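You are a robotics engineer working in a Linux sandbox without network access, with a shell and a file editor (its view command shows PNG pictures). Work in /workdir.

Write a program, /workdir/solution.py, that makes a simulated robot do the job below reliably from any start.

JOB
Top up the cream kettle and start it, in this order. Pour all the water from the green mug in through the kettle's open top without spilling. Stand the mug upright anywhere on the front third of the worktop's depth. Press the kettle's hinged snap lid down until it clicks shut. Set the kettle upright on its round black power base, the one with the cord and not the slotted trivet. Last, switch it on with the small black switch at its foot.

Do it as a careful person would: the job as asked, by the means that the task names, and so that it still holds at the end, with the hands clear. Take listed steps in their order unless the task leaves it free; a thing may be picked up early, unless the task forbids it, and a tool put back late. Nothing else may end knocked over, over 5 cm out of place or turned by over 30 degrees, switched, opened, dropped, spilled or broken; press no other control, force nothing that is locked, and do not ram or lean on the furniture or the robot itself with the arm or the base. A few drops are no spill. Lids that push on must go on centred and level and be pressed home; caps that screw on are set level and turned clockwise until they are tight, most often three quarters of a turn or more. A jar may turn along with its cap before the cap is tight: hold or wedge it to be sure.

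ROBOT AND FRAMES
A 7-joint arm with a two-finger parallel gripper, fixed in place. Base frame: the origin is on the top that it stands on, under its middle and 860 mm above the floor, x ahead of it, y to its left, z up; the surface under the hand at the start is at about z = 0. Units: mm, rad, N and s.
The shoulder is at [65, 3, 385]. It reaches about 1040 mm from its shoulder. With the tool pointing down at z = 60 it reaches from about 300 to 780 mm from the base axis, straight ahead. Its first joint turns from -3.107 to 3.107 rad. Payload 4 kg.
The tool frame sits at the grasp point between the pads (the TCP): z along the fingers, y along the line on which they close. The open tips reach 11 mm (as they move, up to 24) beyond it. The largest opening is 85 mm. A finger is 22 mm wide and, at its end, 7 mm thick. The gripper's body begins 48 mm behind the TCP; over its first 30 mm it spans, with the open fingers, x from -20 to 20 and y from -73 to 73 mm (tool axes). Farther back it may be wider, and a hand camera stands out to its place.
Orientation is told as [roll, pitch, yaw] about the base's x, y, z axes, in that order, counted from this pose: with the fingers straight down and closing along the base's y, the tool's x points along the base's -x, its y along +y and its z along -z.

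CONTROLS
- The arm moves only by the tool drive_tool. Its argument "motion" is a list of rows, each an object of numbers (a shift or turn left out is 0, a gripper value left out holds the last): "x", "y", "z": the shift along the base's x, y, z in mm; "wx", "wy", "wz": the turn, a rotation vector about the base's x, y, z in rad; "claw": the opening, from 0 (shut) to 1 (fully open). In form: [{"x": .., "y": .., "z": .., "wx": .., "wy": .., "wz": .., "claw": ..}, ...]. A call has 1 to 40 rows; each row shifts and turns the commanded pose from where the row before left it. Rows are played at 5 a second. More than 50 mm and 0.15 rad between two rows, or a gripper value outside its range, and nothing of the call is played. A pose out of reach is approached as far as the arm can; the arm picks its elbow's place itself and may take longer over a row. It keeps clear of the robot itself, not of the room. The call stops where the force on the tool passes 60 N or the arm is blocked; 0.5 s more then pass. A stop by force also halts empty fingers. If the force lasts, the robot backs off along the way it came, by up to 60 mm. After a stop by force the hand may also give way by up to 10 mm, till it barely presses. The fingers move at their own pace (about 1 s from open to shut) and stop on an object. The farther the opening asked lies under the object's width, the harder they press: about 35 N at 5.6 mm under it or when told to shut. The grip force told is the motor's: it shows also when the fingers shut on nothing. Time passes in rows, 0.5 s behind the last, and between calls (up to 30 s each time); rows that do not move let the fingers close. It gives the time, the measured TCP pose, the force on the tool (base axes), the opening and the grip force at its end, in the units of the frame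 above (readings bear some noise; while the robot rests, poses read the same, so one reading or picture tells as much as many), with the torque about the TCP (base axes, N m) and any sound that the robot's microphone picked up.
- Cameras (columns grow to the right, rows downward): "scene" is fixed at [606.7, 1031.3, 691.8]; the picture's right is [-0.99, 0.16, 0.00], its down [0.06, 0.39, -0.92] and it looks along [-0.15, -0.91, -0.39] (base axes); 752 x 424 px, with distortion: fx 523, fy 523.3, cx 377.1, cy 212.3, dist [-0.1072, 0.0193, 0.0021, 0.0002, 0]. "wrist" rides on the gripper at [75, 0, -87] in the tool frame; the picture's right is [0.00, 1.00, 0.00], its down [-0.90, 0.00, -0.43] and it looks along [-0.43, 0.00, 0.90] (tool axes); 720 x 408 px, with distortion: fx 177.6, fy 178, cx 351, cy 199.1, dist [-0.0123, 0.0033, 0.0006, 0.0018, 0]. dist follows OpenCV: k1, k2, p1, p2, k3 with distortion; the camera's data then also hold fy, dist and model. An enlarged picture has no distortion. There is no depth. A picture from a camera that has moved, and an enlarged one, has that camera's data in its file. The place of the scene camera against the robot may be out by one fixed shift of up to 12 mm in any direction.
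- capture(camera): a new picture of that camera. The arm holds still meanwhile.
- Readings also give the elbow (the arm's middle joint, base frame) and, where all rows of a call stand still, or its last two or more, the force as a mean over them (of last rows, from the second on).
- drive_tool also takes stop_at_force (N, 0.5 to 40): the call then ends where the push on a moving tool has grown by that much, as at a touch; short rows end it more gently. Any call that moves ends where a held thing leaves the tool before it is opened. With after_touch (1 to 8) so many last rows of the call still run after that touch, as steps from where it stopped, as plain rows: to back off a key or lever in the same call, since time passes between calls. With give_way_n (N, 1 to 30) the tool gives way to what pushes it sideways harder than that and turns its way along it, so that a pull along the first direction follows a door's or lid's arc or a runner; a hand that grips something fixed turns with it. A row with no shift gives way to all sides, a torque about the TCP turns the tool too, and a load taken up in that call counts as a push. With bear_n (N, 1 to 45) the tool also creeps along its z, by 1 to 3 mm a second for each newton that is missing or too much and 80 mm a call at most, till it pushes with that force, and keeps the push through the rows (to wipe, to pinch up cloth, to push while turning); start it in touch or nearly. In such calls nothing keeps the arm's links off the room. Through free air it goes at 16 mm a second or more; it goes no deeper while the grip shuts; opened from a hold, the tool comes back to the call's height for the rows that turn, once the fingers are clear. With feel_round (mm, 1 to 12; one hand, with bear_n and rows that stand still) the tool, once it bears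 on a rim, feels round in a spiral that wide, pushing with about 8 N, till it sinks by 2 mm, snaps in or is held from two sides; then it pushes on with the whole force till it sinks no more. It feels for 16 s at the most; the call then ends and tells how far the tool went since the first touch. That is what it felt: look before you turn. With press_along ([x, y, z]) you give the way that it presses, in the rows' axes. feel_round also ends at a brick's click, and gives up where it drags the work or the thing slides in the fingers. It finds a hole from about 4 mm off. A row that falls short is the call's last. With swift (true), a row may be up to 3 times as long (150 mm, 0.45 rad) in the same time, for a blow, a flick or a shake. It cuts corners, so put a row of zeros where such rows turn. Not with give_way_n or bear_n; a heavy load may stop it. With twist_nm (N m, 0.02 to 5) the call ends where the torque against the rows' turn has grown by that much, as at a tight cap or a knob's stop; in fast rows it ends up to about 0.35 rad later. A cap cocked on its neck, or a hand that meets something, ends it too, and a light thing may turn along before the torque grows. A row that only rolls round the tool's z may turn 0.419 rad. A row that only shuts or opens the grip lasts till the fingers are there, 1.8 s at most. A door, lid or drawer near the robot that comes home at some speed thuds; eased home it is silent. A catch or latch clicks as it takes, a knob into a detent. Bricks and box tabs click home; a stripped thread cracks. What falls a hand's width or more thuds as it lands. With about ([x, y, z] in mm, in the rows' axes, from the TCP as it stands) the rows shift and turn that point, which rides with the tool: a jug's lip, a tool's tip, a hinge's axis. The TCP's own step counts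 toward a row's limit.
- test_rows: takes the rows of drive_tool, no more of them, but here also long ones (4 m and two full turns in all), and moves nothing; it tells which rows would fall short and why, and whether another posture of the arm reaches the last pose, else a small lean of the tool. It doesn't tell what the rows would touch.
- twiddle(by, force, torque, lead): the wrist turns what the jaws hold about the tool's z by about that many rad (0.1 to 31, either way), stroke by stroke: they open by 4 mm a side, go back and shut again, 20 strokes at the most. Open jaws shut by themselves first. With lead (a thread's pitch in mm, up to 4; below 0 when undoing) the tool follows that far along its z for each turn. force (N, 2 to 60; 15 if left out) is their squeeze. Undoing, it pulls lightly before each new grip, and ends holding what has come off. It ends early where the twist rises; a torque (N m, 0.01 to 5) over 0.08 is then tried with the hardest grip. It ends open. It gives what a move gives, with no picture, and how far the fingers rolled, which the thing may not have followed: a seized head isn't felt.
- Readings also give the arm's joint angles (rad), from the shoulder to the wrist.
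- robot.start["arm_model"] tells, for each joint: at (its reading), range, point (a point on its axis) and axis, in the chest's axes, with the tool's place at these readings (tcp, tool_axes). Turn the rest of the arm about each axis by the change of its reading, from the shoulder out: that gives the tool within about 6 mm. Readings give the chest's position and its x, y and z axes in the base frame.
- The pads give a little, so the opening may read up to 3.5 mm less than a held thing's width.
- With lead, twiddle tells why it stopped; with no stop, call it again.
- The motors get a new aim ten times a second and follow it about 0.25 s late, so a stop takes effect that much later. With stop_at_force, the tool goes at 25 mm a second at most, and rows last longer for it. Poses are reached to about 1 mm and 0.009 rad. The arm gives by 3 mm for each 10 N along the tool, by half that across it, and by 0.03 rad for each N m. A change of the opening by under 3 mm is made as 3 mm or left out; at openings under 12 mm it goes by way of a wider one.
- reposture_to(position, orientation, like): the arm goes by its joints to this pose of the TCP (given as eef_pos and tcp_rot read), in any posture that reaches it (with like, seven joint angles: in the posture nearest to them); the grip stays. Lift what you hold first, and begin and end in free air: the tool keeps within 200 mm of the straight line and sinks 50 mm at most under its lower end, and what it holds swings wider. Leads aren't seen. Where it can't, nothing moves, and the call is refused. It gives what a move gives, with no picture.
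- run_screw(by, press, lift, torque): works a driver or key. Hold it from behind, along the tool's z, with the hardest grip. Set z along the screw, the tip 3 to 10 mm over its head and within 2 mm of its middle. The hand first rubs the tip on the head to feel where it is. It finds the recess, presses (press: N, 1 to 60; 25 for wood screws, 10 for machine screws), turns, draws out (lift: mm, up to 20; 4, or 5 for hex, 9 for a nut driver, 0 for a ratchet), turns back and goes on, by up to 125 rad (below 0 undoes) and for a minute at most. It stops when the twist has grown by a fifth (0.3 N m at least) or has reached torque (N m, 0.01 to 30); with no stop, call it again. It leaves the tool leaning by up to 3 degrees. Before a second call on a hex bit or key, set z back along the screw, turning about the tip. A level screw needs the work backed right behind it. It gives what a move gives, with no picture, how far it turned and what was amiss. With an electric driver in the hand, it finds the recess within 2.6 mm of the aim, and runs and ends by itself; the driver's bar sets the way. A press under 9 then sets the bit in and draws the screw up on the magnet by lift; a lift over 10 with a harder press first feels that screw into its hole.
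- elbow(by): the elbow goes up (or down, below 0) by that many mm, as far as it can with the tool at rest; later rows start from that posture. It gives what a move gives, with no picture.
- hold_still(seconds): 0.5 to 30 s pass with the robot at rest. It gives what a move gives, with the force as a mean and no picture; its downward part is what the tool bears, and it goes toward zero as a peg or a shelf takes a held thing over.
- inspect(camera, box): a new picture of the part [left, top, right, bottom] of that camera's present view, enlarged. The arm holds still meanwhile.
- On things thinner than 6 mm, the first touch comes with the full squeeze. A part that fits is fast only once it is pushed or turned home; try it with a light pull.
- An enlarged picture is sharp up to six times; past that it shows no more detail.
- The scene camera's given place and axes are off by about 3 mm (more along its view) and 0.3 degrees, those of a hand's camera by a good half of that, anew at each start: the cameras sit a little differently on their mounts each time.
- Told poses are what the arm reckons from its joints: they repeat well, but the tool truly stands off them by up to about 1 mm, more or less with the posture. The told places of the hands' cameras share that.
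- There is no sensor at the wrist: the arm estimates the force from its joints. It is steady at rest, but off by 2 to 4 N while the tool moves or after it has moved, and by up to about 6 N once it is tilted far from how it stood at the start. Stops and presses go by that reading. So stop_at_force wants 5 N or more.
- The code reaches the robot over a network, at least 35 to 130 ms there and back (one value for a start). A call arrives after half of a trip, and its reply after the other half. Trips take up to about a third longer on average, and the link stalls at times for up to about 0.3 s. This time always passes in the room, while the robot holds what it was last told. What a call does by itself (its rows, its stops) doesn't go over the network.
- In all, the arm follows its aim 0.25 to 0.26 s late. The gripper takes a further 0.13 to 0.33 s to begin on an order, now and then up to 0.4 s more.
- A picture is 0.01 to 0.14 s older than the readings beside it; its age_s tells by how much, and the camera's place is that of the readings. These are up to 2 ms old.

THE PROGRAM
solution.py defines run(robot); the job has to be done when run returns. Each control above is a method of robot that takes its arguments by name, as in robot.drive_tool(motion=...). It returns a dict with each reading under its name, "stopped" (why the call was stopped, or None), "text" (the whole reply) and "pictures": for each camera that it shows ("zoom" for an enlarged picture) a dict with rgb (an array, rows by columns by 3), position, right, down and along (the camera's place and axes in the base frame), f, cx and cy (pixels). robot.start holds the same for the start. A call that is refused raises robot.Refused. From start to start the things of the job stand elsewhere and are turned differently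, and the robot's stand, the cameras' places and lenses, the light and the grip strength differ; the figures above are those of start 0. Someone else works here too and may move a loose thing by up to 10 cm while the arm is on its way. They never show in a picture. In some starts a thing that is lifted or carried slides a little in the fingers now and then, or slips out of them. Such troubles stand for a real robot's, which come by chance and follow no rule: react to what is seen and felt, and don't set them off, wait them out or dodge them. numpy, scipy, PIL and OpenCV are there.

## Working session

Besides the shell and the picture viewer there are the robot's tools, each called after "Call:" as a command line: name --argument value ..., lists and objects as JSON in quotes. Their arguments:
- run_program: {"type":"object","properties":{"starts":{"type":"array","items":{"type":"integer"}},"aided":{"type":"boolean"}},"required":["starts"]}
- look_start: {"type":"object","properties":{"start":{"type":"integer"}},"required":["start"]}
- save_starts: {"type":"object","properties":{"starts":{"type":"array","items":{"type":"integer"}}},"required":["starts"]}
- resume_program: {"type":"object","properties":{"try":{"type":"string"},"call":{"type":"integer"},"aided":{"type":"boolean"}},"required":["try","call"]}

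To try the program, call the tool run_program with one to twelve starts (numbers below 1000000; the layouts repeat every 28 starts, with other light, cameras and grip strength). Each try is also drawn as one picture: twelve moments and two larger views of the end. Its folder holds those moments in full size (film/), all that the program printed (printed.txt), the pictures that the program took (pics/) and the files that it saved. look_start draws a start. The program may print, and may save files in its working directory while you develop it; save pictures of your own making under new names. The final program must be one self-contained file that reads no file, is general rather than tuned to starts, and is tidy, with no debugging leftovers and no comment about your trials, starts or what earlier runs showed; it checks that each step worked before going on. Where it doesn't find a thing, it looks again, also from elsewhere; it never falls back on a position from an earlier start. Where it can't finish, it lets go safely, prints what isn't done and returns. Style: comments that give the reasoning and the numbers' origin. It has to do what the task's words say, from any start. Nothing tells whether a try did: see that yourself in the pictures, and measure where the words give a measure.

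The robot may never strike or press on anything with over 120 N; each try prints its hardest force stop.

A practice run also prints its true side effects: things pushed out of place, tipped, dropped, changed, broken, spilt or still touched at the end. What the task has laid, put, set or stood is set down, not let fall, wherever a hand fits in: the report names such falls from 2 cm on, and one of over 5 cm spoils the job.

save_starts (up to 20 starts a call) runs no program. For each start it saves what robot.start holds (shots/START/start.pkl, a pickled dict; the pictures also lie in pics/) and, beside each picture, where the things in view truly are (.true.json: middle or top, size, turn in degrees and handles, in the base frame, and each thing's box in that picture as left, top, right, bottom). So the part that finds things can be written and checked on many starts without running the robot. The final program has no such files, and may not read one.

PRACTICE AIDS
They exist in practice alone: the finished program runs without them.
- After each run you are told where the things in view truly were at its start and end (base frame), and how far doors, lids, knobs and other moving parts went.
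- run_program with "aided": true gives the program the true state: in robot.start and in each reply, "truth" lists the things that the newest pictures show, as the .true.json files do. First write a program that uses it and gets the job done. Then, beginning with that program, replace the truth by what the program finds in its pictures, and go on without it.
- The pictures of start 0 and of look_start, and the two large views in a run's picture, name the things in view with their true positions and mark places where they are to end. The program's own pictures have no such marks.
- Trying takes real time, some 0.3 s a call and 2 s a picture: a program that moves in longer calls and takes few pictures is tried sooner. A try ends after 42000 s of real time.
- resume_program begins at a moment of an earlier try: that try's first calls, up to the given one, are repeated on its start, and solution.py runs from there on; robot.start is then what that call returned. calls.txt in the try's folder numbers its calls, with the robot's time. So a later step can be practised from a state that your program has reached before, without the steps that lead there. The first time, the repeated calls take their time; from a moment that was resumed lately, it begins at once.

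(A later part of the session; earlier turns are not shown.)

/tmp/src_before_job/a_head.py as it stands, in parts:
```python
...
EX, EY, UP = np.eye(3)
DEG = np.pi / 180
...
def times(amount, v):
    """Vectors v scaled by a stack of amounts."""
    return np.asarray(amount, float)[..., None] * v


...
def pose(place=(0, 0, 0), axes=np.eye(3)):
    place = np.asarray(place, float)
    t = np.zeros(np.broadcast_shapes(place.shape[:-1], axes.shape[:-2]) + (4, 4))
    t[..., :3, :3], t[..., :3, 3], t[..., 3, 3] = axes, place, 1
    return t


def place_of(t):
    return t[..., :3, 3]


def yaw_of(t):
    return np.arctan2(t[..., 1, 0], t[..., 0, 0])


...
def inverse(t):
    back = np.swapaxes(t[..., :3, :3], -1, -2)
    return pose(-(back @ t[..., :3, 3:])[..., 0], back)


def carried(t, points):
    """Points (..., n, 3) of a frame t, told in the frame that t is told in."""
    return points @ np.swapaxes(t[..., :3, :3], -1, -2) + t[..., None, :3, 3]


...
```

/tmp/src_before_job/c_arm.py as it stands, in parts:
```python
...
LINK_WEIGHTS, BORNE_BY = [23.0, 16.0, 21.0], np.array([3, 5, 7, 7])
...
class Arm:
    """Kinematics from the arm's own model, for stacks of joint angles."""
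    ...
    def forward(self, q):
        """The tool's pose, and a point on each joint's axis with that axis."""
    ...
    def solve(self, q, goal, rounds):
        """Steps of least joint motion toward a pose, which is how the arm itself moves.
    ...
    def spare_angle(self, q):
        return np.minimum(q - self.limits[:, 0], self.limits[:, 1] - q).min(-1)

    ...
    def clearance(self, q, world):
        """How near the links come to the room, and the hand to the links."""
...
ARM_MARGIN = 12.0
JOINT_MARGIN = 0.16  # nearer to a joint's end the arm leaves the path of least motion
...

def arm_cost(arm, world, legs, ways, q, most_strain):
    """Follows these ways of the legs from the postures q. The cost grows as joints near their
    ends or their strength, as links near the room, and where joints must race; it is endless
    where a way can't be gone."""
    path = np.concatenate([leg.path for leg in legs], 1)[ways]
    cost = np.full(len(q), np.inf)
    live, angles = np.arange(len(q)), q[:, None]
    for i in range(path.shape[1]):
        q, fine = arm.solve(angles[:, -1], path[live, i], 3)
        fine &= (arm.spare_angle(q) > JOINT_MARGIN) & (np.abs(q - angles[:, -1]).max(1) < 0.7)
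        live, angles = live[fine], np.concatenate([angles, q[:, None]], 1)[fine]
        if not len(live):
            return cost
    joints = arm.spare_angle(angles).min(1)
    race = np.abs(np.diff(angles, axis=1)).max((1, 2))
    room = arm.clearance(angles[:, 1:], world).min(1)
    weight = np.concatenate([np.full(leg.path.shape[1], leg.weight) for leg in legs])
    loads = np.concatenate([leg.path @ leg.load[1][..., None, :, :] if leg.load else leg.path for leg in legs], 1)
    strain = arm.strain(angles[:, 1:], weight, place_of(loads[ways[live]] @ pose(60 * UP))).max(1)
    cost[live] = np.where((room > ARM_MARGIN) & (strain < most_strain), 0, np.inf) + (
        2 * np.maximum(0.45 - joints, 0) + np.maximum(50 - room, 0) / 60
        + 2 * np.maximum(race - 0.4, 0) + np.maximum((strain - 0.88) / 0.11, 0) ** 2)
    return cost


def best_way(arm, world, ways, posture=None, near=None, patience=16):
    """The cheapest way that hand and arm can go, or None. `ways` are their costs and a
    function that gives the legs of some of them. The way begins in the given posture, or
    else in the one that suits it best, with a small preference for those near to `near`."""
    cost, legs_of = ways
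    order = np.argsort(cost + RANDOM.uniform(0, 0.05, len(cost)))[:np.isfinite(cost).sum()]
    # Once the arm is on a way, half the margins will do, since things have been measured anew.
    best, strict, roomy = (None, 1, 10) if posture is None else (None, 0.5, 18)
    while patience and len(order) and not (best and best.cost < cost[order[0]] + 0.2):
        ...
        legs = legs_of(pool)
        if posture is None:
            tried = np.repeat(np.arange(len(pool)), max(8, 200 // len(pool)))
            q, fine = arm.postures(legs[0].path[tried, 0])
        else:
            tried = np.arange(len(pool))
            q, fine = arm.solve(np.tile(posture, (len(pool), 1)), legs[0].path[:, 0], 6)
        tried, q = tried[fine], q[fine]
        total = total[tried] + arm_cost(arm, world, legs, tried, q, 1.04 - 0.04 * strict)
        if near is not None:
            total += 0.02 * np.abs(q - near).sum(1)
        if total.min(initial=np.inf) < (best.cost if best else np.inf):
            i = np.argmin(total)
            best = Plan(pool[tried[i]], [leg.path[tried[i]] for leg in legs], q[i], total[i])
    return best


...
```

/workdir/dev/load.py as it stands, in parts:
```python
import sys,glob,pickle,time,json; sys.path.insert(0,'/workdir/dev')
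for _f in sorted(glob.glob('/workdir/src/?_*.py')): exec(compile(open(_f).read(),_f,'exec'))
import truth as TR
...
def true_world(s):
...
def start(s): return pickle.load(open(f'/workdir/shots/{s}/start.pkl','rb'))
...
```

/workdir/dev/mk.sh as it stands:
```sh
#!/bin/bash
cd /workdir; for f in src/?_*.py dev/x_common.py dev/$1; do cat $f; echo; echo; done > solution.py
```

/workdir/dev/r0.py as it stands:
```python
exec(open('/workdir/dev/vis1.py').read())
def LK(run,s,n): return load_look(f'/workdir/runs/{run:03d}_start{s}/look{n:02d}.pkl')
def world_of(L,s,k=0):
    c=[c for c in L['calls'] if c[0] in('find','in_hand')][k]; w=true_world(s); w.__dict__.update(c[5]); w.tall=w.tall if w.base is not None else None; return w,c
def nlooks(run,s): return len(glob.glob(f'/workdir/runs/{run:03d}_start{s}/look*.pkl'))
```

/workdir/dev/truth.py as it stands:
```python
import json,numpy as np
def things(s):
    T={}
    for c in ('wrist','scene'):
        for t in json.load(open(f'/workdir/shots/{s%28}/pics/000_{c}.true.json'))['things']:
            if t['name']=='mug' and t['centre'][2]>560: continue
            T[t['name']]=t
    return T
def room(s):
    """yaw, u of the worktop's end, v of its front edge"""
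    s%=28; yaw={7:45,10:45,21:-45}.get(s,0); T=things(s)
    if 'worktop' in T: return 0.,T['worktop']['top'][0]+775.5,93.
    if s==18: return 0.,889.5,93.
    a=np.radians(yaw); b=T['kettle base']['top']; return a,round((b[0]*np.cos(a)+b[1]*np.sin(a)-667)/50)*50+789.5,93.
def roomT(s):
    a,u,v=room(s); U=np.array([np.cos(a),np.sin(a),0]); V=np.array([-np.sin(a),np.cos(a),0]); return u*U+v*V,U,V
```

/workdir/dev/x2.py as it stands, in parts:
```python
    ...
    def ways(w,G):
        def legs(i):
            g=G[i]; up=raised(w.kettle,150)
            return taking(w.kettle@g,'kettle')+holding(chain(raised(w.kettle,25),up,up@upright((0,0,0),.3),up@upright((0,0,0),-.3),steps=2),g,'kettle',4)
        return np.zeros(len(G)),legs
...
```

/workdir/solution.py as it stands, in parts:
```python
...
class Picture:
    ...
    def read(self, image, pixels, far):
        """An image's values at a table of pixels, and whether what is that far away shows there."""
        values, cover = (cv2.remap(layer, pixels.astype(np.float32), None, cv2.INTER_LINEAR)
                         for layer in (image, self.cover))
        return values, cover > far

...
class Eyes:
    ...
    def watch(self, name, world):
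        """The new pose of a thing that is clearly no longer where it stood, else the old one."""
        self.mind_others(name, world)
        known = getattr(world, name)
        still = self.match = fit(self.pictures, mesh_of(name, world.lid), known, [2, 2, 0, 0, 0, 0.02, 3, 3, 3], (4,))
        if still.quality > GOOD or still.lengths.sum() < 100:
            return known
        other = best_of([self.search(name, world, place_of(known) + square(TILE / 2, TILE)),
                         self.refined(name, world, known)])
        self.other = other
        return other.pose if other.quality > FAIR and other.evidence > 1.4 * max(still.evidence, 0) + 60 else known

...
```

```bash
cd /workdir; cat > dev/clean.sh <<'EOF'
#!/bin/bash
cd /workdir; python3 - <<'PY'
import glob,re
s="\n\n\n".join(open(f).read().strip("\n") for f in sorted(glob.glob("src/?_*.py")))+"\n"
s=re.sub(r"\n *self\.(score|match|other) = [^\n=]*\n","\n",s)
s=s.replace("still = self.match = ","still = ")
open("solution.py","w").write(s)
PY
EOF
chmod +x dev/clean.sh; dev/clean.sh; grep -n "self\.score\|self\.match\|self\.other" solution.py; python3 -c "import solution"; wc solution.py; cp -r src dev/src_v1
```

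```text
 1801 11305 89185 solution.py
```

Call:
run_program --starts '[551]'

```text
start 551: the program ran to its end; ended at 336 s after 180 calls; force stops 0; side effects: none; picture: runs/022_start551/film.png
truly, at the start (base frame, mm): mug middle [415.0, -69.0, 48.0], turned -58.0 degrees; kettle middle [634.0, 3.0, 98.0], turned 141.0 degrees; worktop top [114.0, -32.0, 0.0], turned -180.0 degrees; kettle lid middle [616.0, 16.0, 256.0], turned to 81.9 degrees (shut 0.0, open 82.0); kettle base top [767.0, -496.0, 17.0], turned -180.0 degrees; kettle switch middle [676.0, 93.0, 22.0], turned to -0.0 degrees (shut 0.0, open 14.0)
truly, at the end (base frame, mm): mug middle [267.0, -34.0, 48.0], turned -66.0 degrees; kettle middle [741.0, -502.0, 114.0], turned -172.0 degrees; worktop top [114.0, -32.0, 0.0], turned -180.0 degrees; kettle lid middle [769.0, -498.0, 215.0], turned to -0.0 degrees (shut 0.0, open 82.0); kettle switch middle [705.0, -410.0, 29.0], turned to 14.0 degrees (shut 0.0, open 14.0); aubergine middle [570.0, -350.0, 62.0], turned -168.0 degrees; kettle base middle [767.0, -496.0, 12.0], turned 160.0 degrees; aubergine middle [549.0, -235.0, 63.0], turned 172.0 degrees; kettle base plug middle [600.0, -631.0, 160.0], turned -180.0 degrees; wooden board middle [520.0, -290.0, 11.0], turned -177.0 degrees; kettle base cord middle [625.0, -604.0, 38.0]; trivet middle [470.0, -525.0, 9.0], turned -180.0 degrees; onion middle [395.0, -350.0, 61.0], turned -180.0 degrees; garlic bulb middle [390.0, -240.0, 48.0], turned -180.0 degrees; top wide drawer middle [662.0, -96.0, -128.0], slid to 0.0 (shut 0.0, open 380.0)
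truly, parts that move: kettle lid turns from 0 (shut) to 82 (open) degrees: 81.9 at the start, -0 to 81.9 on the way, -0 at the end; kettle switch turns from 0 (shut) to 14 (open) degrees: -0 at the start, -0 to 14 on the way, 14 at the end; top wide drawer slides from 0 (shut) to 380 (open) mm: 0 at the start, 0 to 0 on the way, 0 at the end; kitchen scale tare button slides from 0 (shut) to 2 (open) mm: -0 at the start, -0 to -0 on the way, -0 at the end
Trying to set the kettle on its base: a move fell short.
Trying to set the kettle on its base: a move was stopped: stopped in row 6: the arm was blocked; the commanded pose is now the measured one.
Done.
```

View /workdir/runs/022_start551/film.png

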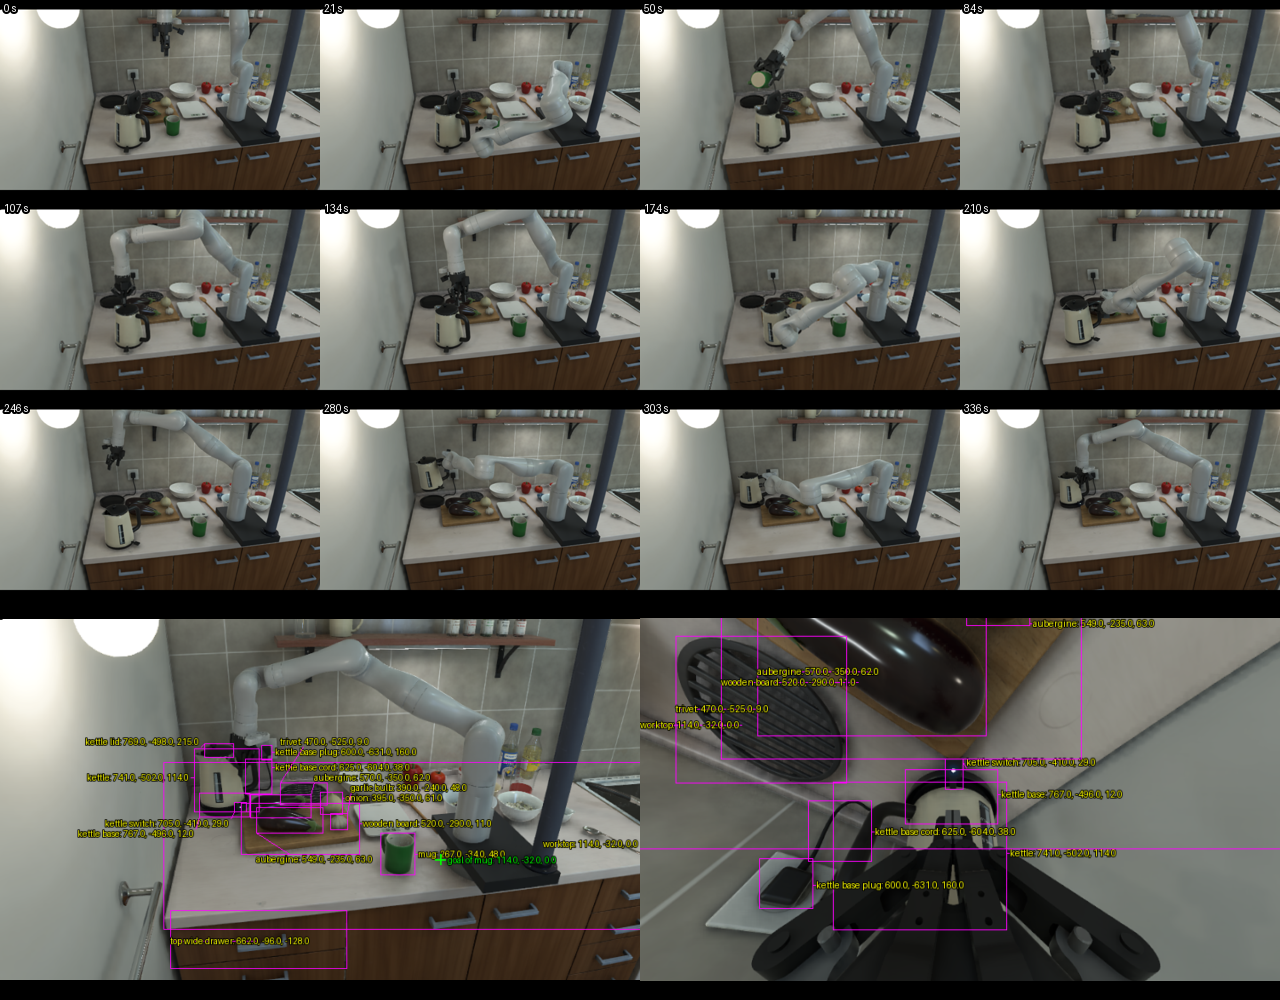

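```bash
cd /workdir; ls runs/022_start551 | head -20; tail -75 runs/022_start551/calls.txt | cut -c1-220
```

```text
calls.txt
film
film.png
pics
printed.txt
solution.py
106 191.4 s capture
107 197.3 s drive_tool
108 197.4 s capture
109 197.6 s capture
110 209.7 s drive_tool
111 209.8 s capture
112 210.0 s capture
113 212.0 s drive_tool
114 215.6 s drive_tool
115 217.3 s drive_tool
116 219.8 s drive_tool
117 221.1 s drive_tool
118 225.3 s drive_tool
119 227.3 s reposture_to
120 229.1 s reposture_to
121 230.9 s reposture_to
122 232.6 s drive_tool
123 232.7 s capture
124 232.8 s capture
125 233.2 s capture
126 233.4 s capture
127 236.0 s reposture_to
128 238.6 s reposture_to
129 238.7 s capture
130 238.9 s capture
131 241.2 s reposture_to
132 243.3 s reposture_to
133 245.5 s reposture_to
134 245.6 s capture
135 245.8 s capture
136 249.5 s reposture_to
137 252.1 s reposture_to
138 253.9 s reposture_to
139 255.8 s reposture_to
140 257.8 s reposture_to
141 259.2 s drive_tool
142 259.3 s capture
143 259.5 s capture
144 260.9 s drive_tool
145 265.2 s drive_tool
146 266.8 s drive_tool
147 269.4 s drive_tool
148 273.0 s drive_tool
149 273.1 s capture
150 273.2 s capture
151 279.9 s drive_tool
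152 280.0 s capture
153 280.2 s capture
154 286.6 s drive_tool
155 286.7 s capture
156 286.8 s capture
157 288.6 s drive_tool
158 290.3 s drive_tool
159 293.8 s drive_tool
160 295.1 s drive_tool
161 298.0 s drive_tool
162 298.8 s drive_tool
163 303.0 s drive_tool
164 303.1 s capture
165 303.3 s capture
166 306.1 s reposture_to
167 308.5 s reposture_to
168 310.9 s reposture_to
169 313.3 s reposture_to
170 315.8 s reposture_to
171 318.3 s reposture_to
172 320.7 s reposture_to
173 322.1 s drive_tool
174 322.2 s capture
175 322.4 s capture
176 324.8 s drive_tool
177 331.1 s drive_tool
178 333.1 s drive_tool
179 334.3 s drive_tool
180 336.4 s drive_tool
```

```bash
cd /workdir; cp solution.py dev/fallback1.py; sed -n 55,112p runs/022_start551/calls.txt | tr '\n' ';'; dev/mk.sh log.py
```

```text
55 97.8 s reposture_to;56 97.9 s capture;57 98.1 s capture;58 100.6 s drive_tool;59 106.8 s drive_tool;60 108.6 s drive_tool;61 109.8 s drive_tool;62 111.9 s drive_tool;63 114.5 s reposture_to;64 116.8 s reposture_to;65 119.0 s drive_tool;66 119.2 s capture;67 119.3 s capture;68 122.2 s reposture_to;69 124.3 s reposture_to;70 126.4 s reposture_to;71 126.6 s capture;72 126.7 s capture;73 130.3 s reposture_to;74 132.2 s reposture_to;75 133.7 s drive_tool;76 133.8 s capture;77 133.9 s capture;78 135.3 s drive_tool;79 139.5 s drive_tool;80 141.2 s drive_tool;81 143.9 s drive_tool;82 145.5 s drive_tool;83 147.3 s drive_tool;84 151.5 s drive_tool;85 151.6 s capture;86 151.8 s capture;87 154.7 s reposture_to;88 156.9 s reposture_to;89 159.2 s reposture_to;90 161.5 s reposture_to;91 163.1 s reposture_to;92 163.2 s capture;93 163.4 s capture;94 164.8 s drive_tool;95 169.0 s drive_tool;96 170.7 s drive_tool;97 173.7 s drive_tool;98 176.6 s drive_tool;99 176.7 s capture;100 176.8 s capture;101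 185.3 s drive_tool;102 185.4 s capture;103 185.6 s capture;104 191.1 s drive_tool;105 191.2 s capture;106 191.4 s capture;107 197.3 s drive_tool;108 197.4 s capture;109 197.6 s capture;110 209.7 s drive_tool;111 209.8 s capture;112 210.0 s capture;
```

Call:
run_program --starts '[551]' --aided true

```text
start 551: the program ran to its end; ended at 243 s after 124 calls; force stops 0; side effects: none; picture: runs/023_start551/film.png
truly, at the start (base frame, mm): mug middle [415.0, -69.0, 48.0], turned -58.0 degrees; kettle middle [634.0, 3.0, 98.0], turned 141.0 degrees; worktop top [114.0, -32.0, 0.0], turned -180.0 degrees; kettle lid middle [616.0, 16.0, 256.0], turned to 81.9 degrees (shut 0.0, open 82.0); kettle base top [767.0, -496.0, 17.0], turned -180.0 degrees; kettle switch middle [676.0, 93.0, 22.0], turned to -0.0 degrees (shut 0.0, open 14.0)
truly, at the end (base frame, mm): mug middle [267.0, -35.0, 48.0], turned -66.0 degrees; kettle middle [737.0, -495.0, 114.0], turned -173.0 degrees; worktop top [114.0, -32.0, 0.0], turned -180.0 degrees; kettle lid middle [765.0, -492.0, 215.0], turned to -0.0 degrees (shut 0.0, open 82.0); kettle switch middle [701.0, -402.0, 38.0], turned to 0.0 degrees (shut 0.0, open 14.0); aubergine middle [570.0, -350.0, 62.0], turned -168.0 degrees; kettle base plug middle [600.0, -631.0, 160.0], turned -180.0 degrees; kettle base middle [767.0, -496.0, 12.0], turned 160.0 degrees; kettle base cord middle [625.0, -604.0, 38.0]; aubergine middle [549.0, -235.0, 63.0], turned 172.0 degrees; wooden board middle [520.0, -290.0, 11.0], turned -177.0 degrees; trivet middle [470.0, -525.0, 9.0], turned -180.0 degrees; onion middle [395.0, -350.0, 61.0], turned -180.0 degrees; garlic bulb middle [390.0, -240.0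, 48.0], turned -180.0 degrees; serving bowl middle [230.0, -515.0, 38.0], turned -180.0 degrees; top wide drawer middle [662.0, -96.0, -128.0], slid to 0.0 (shut 0.0, open 380.0)
truly, parts that move: kettle lid turns from 0 (shut) to 82 (open) degrees: 81.9 at the start, -0 to 81.9 on the way, -0 at the end; kettle switch turns from 0 (shut) to 14 (open) degrees: -0 at the start, -0 to -0 on the way, 0 at the end; kitchen scale tare button slides from 0 (shut) to 2 (open) mm: -0 at the start, -0 to -0 on the way, -0 at the end; top wide drawer slides from 0 (shut) to 380 (open) mm: 0 at the start, 0 to 0 on the way, 0 at the end
Trying to set the kettle on its base: a move was stopped: stopped in row 10: the arm was blocked; the commanded pose is now the measured one.
Trying to set the kettle on its base: there is no clear way to put the kettle down.
Trying to set the kettle on its base: there is no clear way to put the kettle down.
Trying to set the kettle on its base: there is no clear way to put the kettle down.
Trying to set the kettle on its base: there is no clear way to put the kettle down.
Trying to set the kettle on its base: there is no clear way to put the kettle down.
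Not done: set the kettle on its base; switch it on
calls 124 real 586 cpu 54
```

```bash
cd /workdir; grep -n "" runs/023_start551/spy.txt | sed -n '/seat_kettle/,$p' | cut -c1-230 | head -90
```

```text
64:    LOOK 15 call 68 seat_kettle>find_base>look
65:    find base at [ 771 -497    0] chg - ERR [ 4 -1  0] [0 0 0] q 0.54 [210 143] 0.6s lid 0
66:    plan plan view 1.62 0.0s
67:    LOOK 16 call 73 seat_kettle>find_base>look
68:    find base at [ 770 -498    0] chg [-1 -1  0] [0 0 0] ERR [ 3 -2  0] [0 0 0] q 0.43 [334 142] 0.1s lid 0
69:    plan make_ready seat_kettle None 0.2s
70:    plan make_ready seat_kettle 0.14 0.2s
71:    plan make_ready seat_kettle 1.64 0.3s
72:    plan make_ready seat_kettle 0.30 0.1s
73:    plan make_ready seat_kettle 0.82 0.2s
74:  76 come_to drive 134.5 [590  41 274] F [ 1 -1 -1] w 46.4 0   
75:    LOOK 17 call 78 shift>come_to>look
76:    find kettle at [659 -17   0] chg [0 0 0] [0 0 1] ERR [0 0 0] [0 0 0] q 0.42 [ 694 1019] 0.1s lid 0
77:  79 grasp drive 136.2 [589  39 273] F [ 0 -1 -1] w 46.4 0   
78:  80 grasp drive 140.4 [583  44 184] F [0 0 0] w 46.4 0   
79:  81 shift drive 142.1 [583  44 184] F [ 0 -1  1] w 23.6 41   
80:  82 shift drive 147.3 [562 -74 190] F [ 2  0 -9] w 23.6 41   [(kettle, [[618, -45, 101], -151, 2])]
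81:  83 shift drive 148.9 [563 -74 185] F [ 0  0 -6] w 23.6 41   [(kettle, [[619, -42, 98], -150, 0])]
82:  84 shift drive 150.3 [563 -74 184] F [ 0  1 -1] w 46.4 0   
83:  85 let_go drive 154.5 [570 -69 274] F [ 0  0 -2] w 46.4 0   
84:    LOOK 18 call 87 make_ready>shift>look
85:    find kettle at [647 -25   0] chg [ 0 -2  0] [0 0 0] ERR [1 1 0] [0 0 0] q 0.42 [714 952] 0.1s lid 0
86:    plan plan make_ready 0.83 0.2s
87:    LOOK 19 call 95 seat_kettle>come_to>look
88:    find kettle at [647 -27   0] chg [ 0 -2  0] [0 0 0] ERR [ 1 -1  0] [0 0 1] q 0.36 [2210  943] 0.1s lid 0
89:  96 grasp drive 168.4 [500 -20 155] F [ 1 -2 -1] w 46.4 0   
90:  97 grasp drive 172.6 [541 -95 121] F [ 0 -1 -1] w 46.4 0   
91:  98 seat_kett drive 174.2 [541 -95 121] F [ 2 -1  0] w 24.4 40   [(kettle, [[616, -42, 98], -149, 0])]
92:  99 seat_kett drive 177.4 [540 -95 138] F [  1   0 -16] w 30.8 38   [(kettle, [[613, -41, 106], -149, 4])]
93:  100 seat_kett drive 181.0 [542 -94 272] F [  0   0 -15] w 32.4 37   [(kettle, [[614, -41, 238], -149, 5])]
94:    LOOK 20 call 102 seat_kettle>check_hold>look
95:    in_hand kettle at [639 -32 139] chg [6 3 4] [ 0 -5  2] ERR [3 0 1] [ 0 -1  1] q 0.26 [2877  965] 0.1s tilt 4
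96:    plan plan seat_kettle 0.87 0.1s
97:  103 seat_kett drive 188.1 [ 649 -532  272] F [  1   0 -14] w 34.8 33   [(kettle, [[728, -487, 235], -157, 7])]
98:  104 look captu [(kettle, [[725, -489, 233], -158, 6])]
99:  105 look captu [(kettle, [[728, -489, 236], -158, 7])]
100:    LOOK 21 call 105 seat_kettle>check_hold>look
101:    in_hand kettle at [ 752 -487  133] chg [-3  4 -5] [-3 -2  4] ERR [ 0  0 -3] [ 1 -1  0] q 0.21 [2994  672] 3.3s tilt 6
102:  106 carry drive 195.1 [ 644 -534  145] F [  0   1 -12] w 31.6 29 stopped in row 10: the arm was blocked; the commanded pose i  [(kettle, [[735, -503, 120], -173, 6])]
103:    TROUBLE a move was stopped: stopped in row 10: the arm was blocked; the commanded pose is now the measured one
104:  108 look captu [(kettle, [[734, -503, 120], -173, 6])]
105:    LOOK 22 call 108 run>free_hand>look
106:    in_hand kettle at [ 770 -492   23] chg [4 0 2] [ 1  1 -3] ERR [ 3 -3  0] [-1 -1  0] q 0.19 [2784  613] 2.9s tilt 5
107:    plan plan put_down None 2.5s
108:    TROUBLE there is no clear way to put the kettle down
109:  109 look captu [(kettle, [[735, -503, 120], -173, 6])]
110:    LOOK 23 call 110 run>free_hand>look
111:    in_hand kettle at [ 769 -491   23] chg [-1  1  0] [0 0 0] ERR [ 2 -2  0] [ 0 -1  0] q 0.20 [2814  613] 2.8s tilt 6
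112:    plan plan put_down None 2.3s
113:    TROUBLE there is no clear way to put the kettle down
114:  111 look captu [(kettle, [[734, -503, 120], -173, 6])]
115:  112 look captu [(kettle, [[735, -503, 120], -173, 6])]
116:    LOOK 24 call 112 run>free_hand>look
117:    in_hand kettle at [ 767 -493   23] chg [-2 -1 -1] [ 0  1 -1] ERR [ 0 -4 -1] [-1  0  0] q 0.19 [2868  607] 3.0s tilt 5
118:    plan plan put_down None 2.3s
119:    TROUBLE there is no clear way to put the kettle down
120:    LOOK 25 call 114 run>free_hand>look
121:    in_hand kettle at [ 770 -493   23] chg [2 0 0] [0 0 0] ERR [ 2 -4 -1] [-1  0  0] q 0.21 [2808  618] 3.0s tilt 5
122:    plan plan put_down None 2.5s
123:    TROUBLE there is no clear way to put the kettle down
124:    LOOK 26 call 116 run>free_hand>look
125:    in_hand kettle at [ 769 -493   23] chg [-1 -1  0] [0 0 0] ERR [ 2 -4 -1] [-1 -1  0] q 0.21 [2832  616] 3.0s tilt 5
126:    plan plan put_down None 2.5s
127:    TROUBLE there is no clear way to put the kettle down
128:  117 look captu [(kettle, [[734, -504, 120], -173, 6])]
129:  118 look captu [(kettle, [[735, -503, 120], -173, 6])]
130:    LOOK 27 call 118 run>free_hand>look
131:    in_hand kettle at [ 770 -493   23] chg [1 0 0] [0 0 0] ERR [ 2 -4 -1] [-1 -1  0] q 0.20 [2856  618] 2.6s tilt 5
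132:    plan plan put_down None 2.1s
133:    TROUBLE there is no clear way to put the kettle down
134:  119 set_down drive 230.7 [ 648 -523  144] F [-2  1 -8] w 32.0 30   [(kettle, [[739, -495, 115], -174, 1])]
135:  120 run drive 232.4 [ 647 -523  143] F [ 0  2 -9] w 31.6 29 stopped in row 5: the force on the tool changed by as much a  [(kettle, [[738, -495, 114], -174, 0])]
136:  121 run drive 235.0 [ 646 -523  142] F [ 1  2 -1] w 46.4 0   [(kettle, [[737, -495, 114], -173, 0])]
137:  122 run drive 237.8 [ 648 -516  122] F [-2  1  1] w 46.4 0   
138:  123 run drive 238.6 [ 648 -516  122] F [-2  1  1] w 46.4 0   
139:  124 let_go drive 242.8 [ 638 -432  154] F [-2  0  0] w 46.4 0   
```

```bash
cd /workdir; cat dev/load.py; cat dev/r5.py | head -40; cat > dev/r6.py <<'EOF'
exec(open('/workdir/dev/r0.py').read())
def torques(arm,q,weight,centre):
    tool, points, axes = arm.forward(q)
    shoulder, elbow, wrist = (points[..., i, :] for i in (1, 3, 5))
    lumps = (shoulder + 0.57 * (elbow - shoulder), elbow + 0.6 * (wrist - elbow), wrist + 146 * tool[..., :3, 2], centre)
    return sum(times(w, np.arange(7) < joints) * np.cross(lump[..., None, :] - points, axes)[..., 2] for lump, w, joints in zip(lumps, LINK_WEIGHTS + [weight], BORNE_BY))/1000
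import re
for d in sorted(glob.glob('/workdir/runs/02[013]_start*')):
    run,s=map(int,re.findall(r'(\d+)_start(\d+)',d)[0]); arm=Arm(start(s%28)); print(run,s,'L',s%28)
    for n in range(1,nlooks(run,s)+1):
        L=LK(run,s,n)
        for c in L['calls']:
            if c[0]=='in_hand' and c[1]=='kettle' and c[4] is not None:
                k=c[4]; q=L['q']; print('  ',n,L['call'],'k',place_of(k).round(),'q',q.round(2),'T',torques(arm,q,15,place_of(k@pose(60*UP))).round(1),'sing %.2f'%np.hypot(np.sin(q[5]),np.cos(q[4])))
EOF
export OMP_NUM_THREADS=1 OPENBLAS_NUM_THREADS=1; python3 dev/r6.py 2>&1 | cut -c1-200
```

```text
import sys,glob,pickle,time,json; sys.path.insert(0,'/workdir/dev')
for _f in sorted(glob.glob('/workdir/src/?_*.py')): exec(compile(open(_f).read(),_f,'exec'))
import truth as TR
np.set_printoptions(precision=2,suppress=True,linewidth=170)
def true_pose(t,off):
    y=t['yaw']*DEG; p=np.array(t['centre'])-off*heading(y); p[2]=0; return upright(p,y)
def true_world(s):
    T=TR.things(s); c,U,V=TR.roomT(s); w=World()
    w.room=upright(c+8*U+9*V,np.arctan2(U[1],U[0])); w.mug=true_pose(T['mug'],19); w.kettle=true_pose(T['kettle'],31.33)
    b=np.array(T['kettle base']['top']); b[2]=0; w.base=upright(b,0)
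    def tall(p):
        P=carried(inverse(w.room),p)*[1,1,0]
        d=np.minimum(to_line(P,np.array([[-330,-462,0],[-258,-453,0.]]))-47,to_line(P,np.array([[-330,-348,0],[-278,-358,0.]]))-47)
        d=np.minimum(d,np.minimum(to_line(P,np.array([[-410,-482,0],[-330,-462,0.]])),to_line(P,np.array([[-430,-320,0],[-330,-348,0.]])))-30)
        d=np.minimum(d,to_line(P,np.array([[-500,-450,0],[-505,-335,0.]]))-40)
        return np.minimum(d,330-np.linalg.norm((p-place_of(w.base))[...,:2],axis=-1))
    w.tall=tall
    return w
def start(s): return pickle.load(open(f'/workdir/shots/{s}/start.pkl','rb'))
def hp(t): # heading and dip of the tool
    z=t[:3,2]; return round(np.arctan2(z[1],z[0])/DEG),round(-np.arcsin(z[2])/DEG)
def why(arm,w,ways,n=600):
    cost,f=ways; i=np.random.default_rng(0).choice(len(cost),min(n,len(cost)),replace=False); legs=f(i)
    for k,leg in enumerate(legs):
        re=arm.in_reach(leg.path)
        h=least_gap(lambda p:w.distance(p,leg.touch),leg.path,hand_balls(leg.opening))>leg.margin
        print(' leg',k,'reach',re.mean(0),'\n    hand',h.mean(0))
        if leg.load:
            parts,held,touch=leg.load
            print('    load',(least_gap(lambda p:w.distance(p,touch),leg.path@np.broadcast_to(held,(len(i),4,4))[:,None],parts)>leg.margin).mean(0))
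    print(' all',(spare_room(arm,w,legs)>0).mean())
exec(open('/workdir/dev/r0.py').read())
for s in (522,510,530,511,515,508,513,516,519,520,521,517):
    arm=Arm(start(s%28)); prev=None
    for n in range(1,nlooks(21,s)+1):
        L=LK(21,s,n); c=[c for c in L['calls'] if c[0]=='in_hand' and c[1]=='kettle' and c[4] is not None]
        if c and c[0][4][2,3]>15 and L['by'][-3]=='seat_kettle':
            q=L['q']; o=''
            if prev is not None and c[0][4][2,3]<100:
                qq=prev['q']
                for T in chain(prev['tool'],L['tool'],steps=10)[0]: qq=arm.solve(qq,T,3)[0]
                o='pred err',(qq-q).round(2)
            if np.linalg.norm(place_of(c[0][4])-place_of(true_world(s).base))<250: print(s,n,q,'sing %.2f'%np.hypot(np.sin(q[5]),np.cos(q[4])),'st %.1f'%(36*arm.strain(q,15,place_of(c[0][4]@pose(60*UP)))),*o)
            prev=L
20 28 L 0
   23 125 k [581. -18. 134.] q [ 0.97  1.21  0.97  1.35  0.12  1.57 -2.31] T [  0.   25.3 -13.7   4.1  -6.5  -2.7   1.6] sing 1.41
   24 128 k [ 771. -513.  145.] q [-0.07  1.16  0.94  1.33  0.45  0.13 -1.82] T [  0.   35.9 -15.1  11.8   0.7   1.5   1.7] sing 0.91
   25 131 k [ 767. -497.   63.] q [-0.1   1.27  0.92  1.34  0.4  -0.   -1.82] T [  0.   36.5 -14.9  10.    1.6   1.6   1.6] sing 0.92
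21 508 L 4
   35 183 k [596.  19. 156.] q [-0.37  0.96  0.23  1.29  1.84 -1.36 -1.35] T [ 0.  32.5  3.7  9.2  5.   4.7  1.7] sing 1.01
   36 186 k [ 715. -498.  145.] q [ 0.09  1.2   1.19  1.4  -0.36  0.38 -1.24] T [  0.   31.9 -18.    8.8  -0.2   4.9   1.6] sing 1.00
   37 189 k [ 724. -495.   68.] q [ 0.08  1.35  1.16  1.44 -0.56  0.21 -1.19] T [  0.   32.2 -18.7   6.    0.7   5.3   1.6] sing 0.87
21 510 L 6
   21 105 k [687. -21. 137.] q [ 1.22  1.61  1.51  1.78 -0.32  0.67 -1.61] T [  0.   19.8 -20.   -1.3  -3.2   1.7   1.7] sing 1.14
   22 108 k [ 789. -541.  149.] q [ 0.03  1.5   1.34  1.31 -0.36 -0.02 -1.39] T [  0.   35.3 -19.9   3.2   1.9   3.9   1.8] sing 0.93
   23 111 k [ 788. -543.   66.] q [ 0.02  1.7   1.4   1.25 -0.49 -0.01 -1.47] T [  0.   35.3 -19.8  -1.1   1.9   3.4   1.8] sing 0.88
21 511 L 7
   36 207 k [475. 437. 138.] q [ 1.57  0.98  0.39  1.5  -2.38 -1.37  0.44] T [ 0.  28.  -9.5  7.2 -5.   4.7  1.6] sing 1.22
   37 210 k [863. 151. 145.] q [ 0.8   1.04  0.66  1.48 -1.88 -0.55  0.46] T [  0.   33.3 -13.1  12.3  -1.7   4.3   1.7] sing 0.61
   38 213 k [862. 156.  66.] q [ 0.85  1.24  0.8   1.53 -1.66 -0.39  0.04] T [  0.   32.7 -15.8   8.6   0.1   6.2   1.7] sing 0.39
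21 513 L 9
   20 102 k [588. -34. 140.] q [ 1.34  1.25  1.32  2.31  0.31  0.12 -2.4 ] T [  0.   13.8 -15.5   2.    0.8  -1.4   1.7] sing 0.96
   21 105 k [ 768. -492.  147.] q [ 0.12  1.36  1.26  1.49  0.52 -0.08 -2.4 ] T [  0.   32.4 -19.8   5.7   2.3  -1.4   1.7] sing 0.87
   22 108 k [ 769. -492.   71.] q [ 0.13  1.58  1.31  1.43  0.35 -0.03 -2.46] T [  0.   32.5 -20.5   1.1   2.   -1.8   1.8] sing 0.94
21 515 L 11
   20 106 k [579. -26. 133.] q [ 1.34  1.28  1.34  2.33  0.16  0.06 -1.87] T [  0.   14.1 -15.5   1.6   1.2  -0.2   1.6] sing 0.99
   21 109 k [ 724. -498.  150.] q [-0.06  1.09  0.92  1.36  0.26  0.31 -1.59] T [  0.   34.2 -14.4  12.1  -0.2   2.6   1.6] sing 1.01
   22 112 k [ 720. -499.   68.] q [-0.01  1.3   1.02  1.44  0.2   0.09 -1.68] T [  0.   33.5 -17.    7.9   1.    1.8   1.6] sing 0.98
21 516 L 12
   18 87 k [658. -28. 129.] q [ 0.82  1.19  0.97  1.14  0.08  1.55 -2.2 ] T [  0.   28.8 -13.9   6.4  -6.6  -1.6   1.4] sing 1.41
   19 90 k [ 723. -492.  149.] q [ 0.14  1.2   1.06  1.35  0.26  0.54 -1.97] T [  0.   31.7 -17.8   9.2  -2.2   0.9   1.7] sing 1.09
   20 93 k [ 720. -496.   70.] q [ 0.13  1.36  1.04  1.28  0.23  0.57 -2.08] T [  0.   32.7 -18.4   6.4  -2.5  -0.1   1.6] sing 1.11
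21 517 L 13
   33 175 k [704.  -0. 137.] q [-0.49  0.86 -0.05  1.55  1.56 -0.78 -1.05] T [ 0.  32.2  6.  11.7  4.2  4.8  1.5] sing 0.70
   34 178 k [ 696. -498.  143.] q [ 0.01  1.2   1.18  1.17 -0.27  0.77 -1.34] T [  0.   33.7 -16.7   9.   -2.2   3.6   1.4] sing 1.19
   35 181 k [ 708. -532.   75.] q [ 0.06  1.43  1.22  1.35 -0.33  0.36 -1.48] T [  0.   32.6 -19.4   4.4  -0.4   3.6   1.7] sing 1.01
   36 185 k [ 716. -526.   43.] q [ 0.04  1.53  1.26  1.19 -0.33  0.53 -1.56] T [  0.   34.  -19.    2.8  -1.5   2.7   1.7] sing 1.07
21 519 L 15
   21 107 k [589.  37. 159.] q [-0.22  0.76  0.51  1.92  1.36 -1.23 -1.2 ] T [ 0.  27.8  0.2  7.6  3.8  6.1  1.7] sing 0.96
   22 110 k [ 758. -486.  140.] q [ 0.13  1.33  1.34  1.26 -0.52  0.48 -1.21] T [  0.   33.4 -19.4   6.2  -0.8   5.1   1.5] sing 0.98
   23 113 k [ 770. -487.   70.] q [ 0.18  1.58  1.39  1.31 -0.55  0.32 -1.48] T [  0.   32.6 -20.8   0.7  -0.3   4.1   1.7] sing 0.91
21 520 L 16
   20 104 k [599.  21. 144.] q [-0.3   0.96  0.37  1.34  1.74 -1.44 -1.29] T [ 0.  32.4  2.2  8.7  4.8  5.   1.6] sing 1.01
   21 107 k [ 714. -501.  145.] q [ 0.09  1.16  1.13  1.5  -0.33  0.2  -1.25] T [  0.   31.1 -17.7   9.5   0.6   5.3   1.5] sing 0.97
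   22 110 k [ 721. -498.   69.] q [ 0.05  1.28  1.04  1.54 -0.39  0.01 -1.28] T [  0.   32.  -17.6   7.6   1.5   5.3   1.6] sing 0.92
21 521 L 17
   18 89 k [750.  42. 136.] q [ 0.95  1.6   1.69  0.99 -0.46  1.54 -1.74] T [  0.   30.7 -17.6  -0.9  -7.    1.3   1.6] sing 1.34
   19 92 k [ 767. -501.  147.] q [ 0.15  1.48  1.47  1.28 -0.65  0.43 -1.21] T [  0.   33.2 -20.7   2.5  -0.6   5.1   1.7] sing 0.90
   20 95 k [ 771. -501.   67.] q [ 0.15  1.6   1.41  1.3  -0.72  0.34 -1.3 ] T [  0.   33.1 -20.7   0.3  -0.1   5.    1.7] sing 0.82
21 522 L 18
   28 144 k [662. -16. 164.] q [ 1.28  1.58  1.64  2.16 -1.23  0.45 -0.91] T [  0.   16.1 -18.5   0.6   0.9   7.    1.8] sing 0.55
   29 147 k [ 808. -490.  136.] q [ 0.09  1.47  1.46  1.26 -1.33  0.3  -0.57] T [  0.   35.5 -19.8   2.9   1.4   7.3   1.5] sing 0.38
   30 150 k [ 805. -473.   20.] q [-0.2   1.33  0.6   1.37 -0.68 -0.53 -0.72] T [  0.   38.7 -11.2  11.5   1.9   7.4   1.7] sing 0.93
   31 153 k [ 766. -470.   26.] q [-0.16  1.26  0.69  1.46 -0.58 -0.42 -0.75] T [  0.   36.9 -12.4  10.8   2.1   7.    1.6] sing 0.93
   32 156 k [670.  -7.  19.] q [ 0.86  1.24  0.52  1.68 -2.26 -0.99  0.02] T [  0.   26.  -12.8   2.2  -2.5   6.1   1.7] sing 1.05
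   38 199 k [678.  -7. 152.] q [ 1.25  1.52  1.41  1.72 -0.11  0.85 -2.22] T [  0.   20.  -19.4  -0.1  -4.5   0.1   1.8] sing 1.25
   39 202 k [ 818. -470.  149.] q [ 0.14  1.52  1.37  1.34 -0.09  0.02 -1.94] T [  0.   34.3 -20.4   2.4   1.6   1.7   1.8] sing 1.00
   40 205 k [ 818. -483.   68.] q [ 0.13  1.76  1.48  1.24 -0.24  0.1  -2.06] T [  0.   34.6 -20.   -3.1   1.    0.8   1.8] sing 0.98
21 530 L 26
   39 206 k [613.  16. 156.] q [-0.6   1.03 -0.25  1.17  2.2  -1.16 -1.64] T [ 0.  32.2  9.1  9.8  5.8  3.9  1.7] sing 1.09
   40 208 k [614.  15. 156.] q [-0.6   1.03 -0.25  1.17  2.2  -1.16 -1.64] T [ 0.  32.2  9.   9.8  5.7  3.9  1.7] sing 1.09
   41 211 k [613.  12.  25.] q [-0.68  1.25 -0.33  1.24  2.12 -1.02 -1.27] T [ 0.  31.5 11.2  6.4  4.8  5.3  1.7] sing 1.00
   49 273 k [654.  24. 157.] q [-0.68  0.82 -0.29  1.7   1.61 -0.66 -1.27] T [ 0.  28.3  8.7 10.2  3.7  5.6  1.7] sing 0.62
   50 276 k [ 762. -509.  141.] q [ 0.08  1.34  1.37  1.32 -0.96  0.41 -0.78] T [  0.   33.7 -19.4   5.9   0.7   6.7   1.6] sing 0.70
   51 279 k [ 769. -499.   70.] q [-0.01  1.3   1.01  1.4  -1.05  0.02 -0.57] T [  0.   35.  -16.8   8.6   1.6   7.    1.6] sing 0.50
23 551 L 19
   20 102 k [639. -32. 139.] q [ 1.02  0.95  0.87  2.14 -1.81 -0.54  0.21] T [  0.   19.  -12.8   4.9  -0.2   6.4   1.7] sing 0.57
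   21 105 k [ 752. -487.  133.] q [ 0.1   1.36  1.31  1.45  1.57 -0.18 -3.1 ] T [  0.   32.7 -19.4   5.6   2.   -6.5   1.6] sing 0.18
   22 108 k [ 770. -492.   23.] q [-0.37  1.23  0.17  1.15  1.4   0.72 -2.43] T [ 0.  40.4 -5.8 14.7 -2.5 -2.8  1.7] sing 0.68
   23 110 k [ 769. -491.   23.] q [-0.37  1.23  0.17  1.15  1.4   0.72 -2.43] T [ 0.  40.4 -5.8 14.7 -2.5 -2.8  1.6] sing 0.68
   24 112 k [ 767. -493.   23.] q [-0.37  1.23  0.17  1.15  1.4   0.72 -2.43] T [ 0.  40.4 -5.8 14.7 -2.6 -2.9  1.6] sing 0.68
   25 114 k [ 770. -493.   23.] q [-0.37  1.23  0.17  1.15  1.4   0.72 -2.43] T [ 0.  40.4 -5.8 14.7 -2.6 -2.8  1.6] sing 0.68
   26 116 k [ 769. -493.   23.] q [-0.37  1.23  0.17  1.15  1.4   0.72 -2.43] T [ 0.  40.4 -5.8 14.7 -2.6 -2.9  1.6] sing 0.68
   27 118 k [ 770. -493.   23.] q [-0.37  1.23  0.17  1.15  1.4   0.72 -2.43] T [ 0.  40.4 -5.8 14.7 -2.6 -2.9  1.6] sing 0.68
```

```bash
cd /workdir; python3 - <<'EOF'
import re
p='src/c_arm.py'; s=open(p).read()
old=s[s.index('def arm_cost('):s.index('def best_way(')]
new='''def arm_cost(arm, world, legs, ways, q, strict):
    """Follows these ways of the legs from the postures q. The cost grows as joints near their
    ends or their strength, as links near the room, and where joints must race; it is endless
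    where a way can't be gone."""
    path = np.concatenate([leg.path for leg in legs], 1)[ways]
    cost = np.full(len(q), np.inf)
    live, angles = np.arange(len(q)), q[:, None]
    for i in range(path.shape[1]):
        q, fine = arm.solve(angles[:, -1], path[live, i], 3)
        fine &= (arm.spare_angle(q) > strict * JOINT_MARGIN) & (np.abs(q - angles[:, -1]).max(1) < 0.7)
        live, angles = live[fine], np.concatenate([angles, q[:, None]], 1)[fine]
        if not len(live):
            return cost
    joints = arm.spare_angle(angles).min(1)
    race = np.abs(np.diff(angles, axis=1)).max((1, 2))
    angles = angles[:, 1:]
    room = arm.clearance(angles, world).min(1)
    weight = np.concatenate([np.full(leg.path.shape[1], leg.weight) for leg in legs])
    loads = np.concatenate([leg.path @ leg.load[1][..., None, :, :] if leg.load else leg.path
                            for leg in legs], 1)
    strain = arm.strain(angles, weight, place_of(loads[ways[live]] @ pose(60 * UP)))
    # A straight wrist whose hinge lies in the arm's plane is locked: to tip the tool a little
    # the whole elbow has to swing, and under a load that can overtax the shoulder.
    lock = np.maximum(0.7 - np.hypot(np.sin(angles[..., 5]), np.cos(angles[..., 4])), 0)
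    strain, lock = strain.max(1), (lock * strain).max(1)
    cost[live] = np.where((room > ARM_MARGIN) & (strain < 1.04 - 0.04 * strict), 0, np.inf) + (
        2 * np.maximum(0.45 - joints, 0) + np.maximum(50 - room, 0) / 60 + 12 * lock ** 2
        + 2 * np.maximum(race - 0.4, 0) + np.maximum((strain - 0.88) / 0.11, 0) ** 2)
    return cost


'''
s=s.replace(old,new).replace('arm_cost(arm, world, legs, tried, q, 1.04 - 0.04 * strict)','arm_cost(arm, world, legs, tried, q, strict)')
open(p,'w').write(s)
EOF
cat > dev/t17.py <<'EOF'
exec(open('/workdir/dev/load.py').read())
for s in range(28):
    w=true_world(s); r=inverse(w.room); k=r@w.kettle; m=r@w.mug; b=r@w.base; o=place_of(r)
    h=carried(w.kettle,np.array([[98,0,184.]]))[0]
    print(s,'robot',o[:2].round(),'yaw %.0f'%(yaw_of(w.room)/DEG),'kettle',place_of(k)[:2].round(),'%.0f'%(yaw_of(k)/DEG),'mug',place_of(m)[:2].round(),'%.0f'%(yaw_of(m)/DEG),'base',place_of(b)[:2].round(),'d %.0f'%np.hypot(*(place_of(w.base)[:2]-[65,3])),'handle d %.0f'%np.hypot(*(h[:2]-[65,3])), 'wall %.0f'%(20-carried(r,h[None])[0,0]))
EOF
export OMP_NUM_THREADS=1 OPENBLAS_NUM_THREADS=1; python3 dev/t17.py
```

```text
0 robot [-898. -102.] yaw 0 kettle [-248. -116.] 155 mug [-526.  -98.] 138 base [-130. -598.] d 861 handle d 496 wall 357
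1 robot [-848. -102.] yaw 0 kettle [-352. -130.] 83 mug [-542.  -71.] 21 base [-130. -598.] d 821 handle d 447 wall 360
2 robot [-898. -102.] yaw 0 kettle [-246. -132.] 131 mug [-496. -198.] 98 base [-204. -602.] d 805 handle d 524 wall 330
3 robot [-798. -102.] yaw 0 kettle [ -67. -108.] -176 mug [-477. -160.] -132 base [-130. -598.] d 782 handle d 568 wall 185
4 robot [-848. -102.] yaw 0 kettle [-322. -103.] 5 mug [-509. -191.] 179 base [-130. -598.] d 821 handle d 558 wall 244
5 robot [-848. -102.] yaw 0 kettle [-280. -158.] 83 mug [-515. -139.] 164 base [-130. -598.] d 821 handle d 516 wall 288
6 robot [-898. -102.] yaw 0 kettle [-199. -118.] -161 mug [-509.  -71.] -172 base [-114. -640.] d 900 handle d 543 wall 312
7 robot [-848. -102.] yaw 45 kettle [-174. -122.] 91 mug [-465. -171.] -151 base [-130. -598.] d 808 handle d 636 wall 195
8 robot [-898. -102.] yaw 0 kettle [-75. -97.] 162 mug [-516. -164.] 169 base [-130. -598.] d 861 handle d 665 wall 188
9 robot [-898. -102.] yaw 0 kettle [-338.  -90.] -105 mug [-541. -131.] -164 base [-130. -598.] d 861 handle d 476 wall 384
10 robot [-848. -102.] yaw 45 kettle [-297. -101.] -25 mug [-480. -163.] 140 base [-130. -598.] d 808 handle d 591 wall 228
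11 robot [-848. -102.] yaw 0 kettle [-255.  -66.] -111 mug [-479.  -94.] -76 base [-130. -598.] d 821 handle d 496 wall 310
12 robot [-848. -102.] yaw 0 kettle [-167. -132.] 164 mug [-546.  -30.] -103 base [-130. -598.] d 821 handle d 521 wall 282
13 robot [-948. -102.] yaw 0 kettle [-165.  -90.] -36 mug [-528. -138.] 145 base [-248. -639.] d 833 handle d 798 wall 106
14 robot [-848. -102.] yaw 0 kettle [ -96. -117.] 174 mug [-486. -105.] 100 base [-130. -598.] d 821 handle d 589 wall 214
15 robot [-898. -102.] yaw 0 kettle [-304. -110.] -7 mug [-496.  -84.] -101 base [-130. -598.] d 861 handle d 627 wall 226
16 robot [-848. -102.] yaw 0 kettle [-306.  -90.] -7 mug [-555.  -70.] -47 base [-130. -598.] d 821 handle d 574 wall 228
17 robot [-898. -102.] yaw 0 kettle [-134.  -60.] -178 mug [-463. -106.] 118 base [-130. -598.] d 861 handle d 601 wall 252
18 robot [-898. -102.] yaw 0 kettle [-228.  -72.] -56 mug [-487. -162.] 65 base [ -80. -584.] d 895 handle d 662 wall 193
19 robot [-898. -102.] yaw 0 kettle [-239. -119.] 141 mug [-493. -155.] -58 base [-130. -598.] d 861 handle d 519 wall 335
20 robot [-798. -102.] yaw 0 kettle [-263.  -78.] -45 mug [-458.  -59.] -160 base [-130. -598.] d 782 handle d 541 wall 213
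21 robot [-797. -102.] yaw -45 kettle [-237.  -75.] -174 mug [-530. -125.] -53 base [-131. -598.] d 827 handle d 420 wall 355
22 robot [-798. -102.] yaw 0 kettle [-280. -137.] 79 mug [-504.  -68.] -38 base [-130. -598.] d 782 handle d 474 wall 282
23 robot [-848. -102.] yaw 0 kettle [-243.  -67.] -99 mug [-508. -164.] -17 base [-130. -598.] d 821 handle d 529 wall 278
24 robot [-848. -102.] yaw 0 kettle [-300. -117.] -13 mug [-500.  -72.] -105 base [-130. -598.] d 821 handle d 579 wall 225
25 robot [-898. -102.] yaw 0 kettle [-300. -117.] 90 mug [-523.  -54.] -60 base [-130. -598.] d 861 handle d 539 wall 320
26 robot [-898. -102.] yaw 0 kettle [-134.  -91.] -9 mug [-519. -174.] 99 base [-130. -598.] d 861 handle d 795 wall 58
27 robot [-848. -102.] yaw 0 kettle [-271.  -56.] -98 mug [-484.  -73.] 21 base [-130. -598.] d 821 handle d 501 wall 305
```

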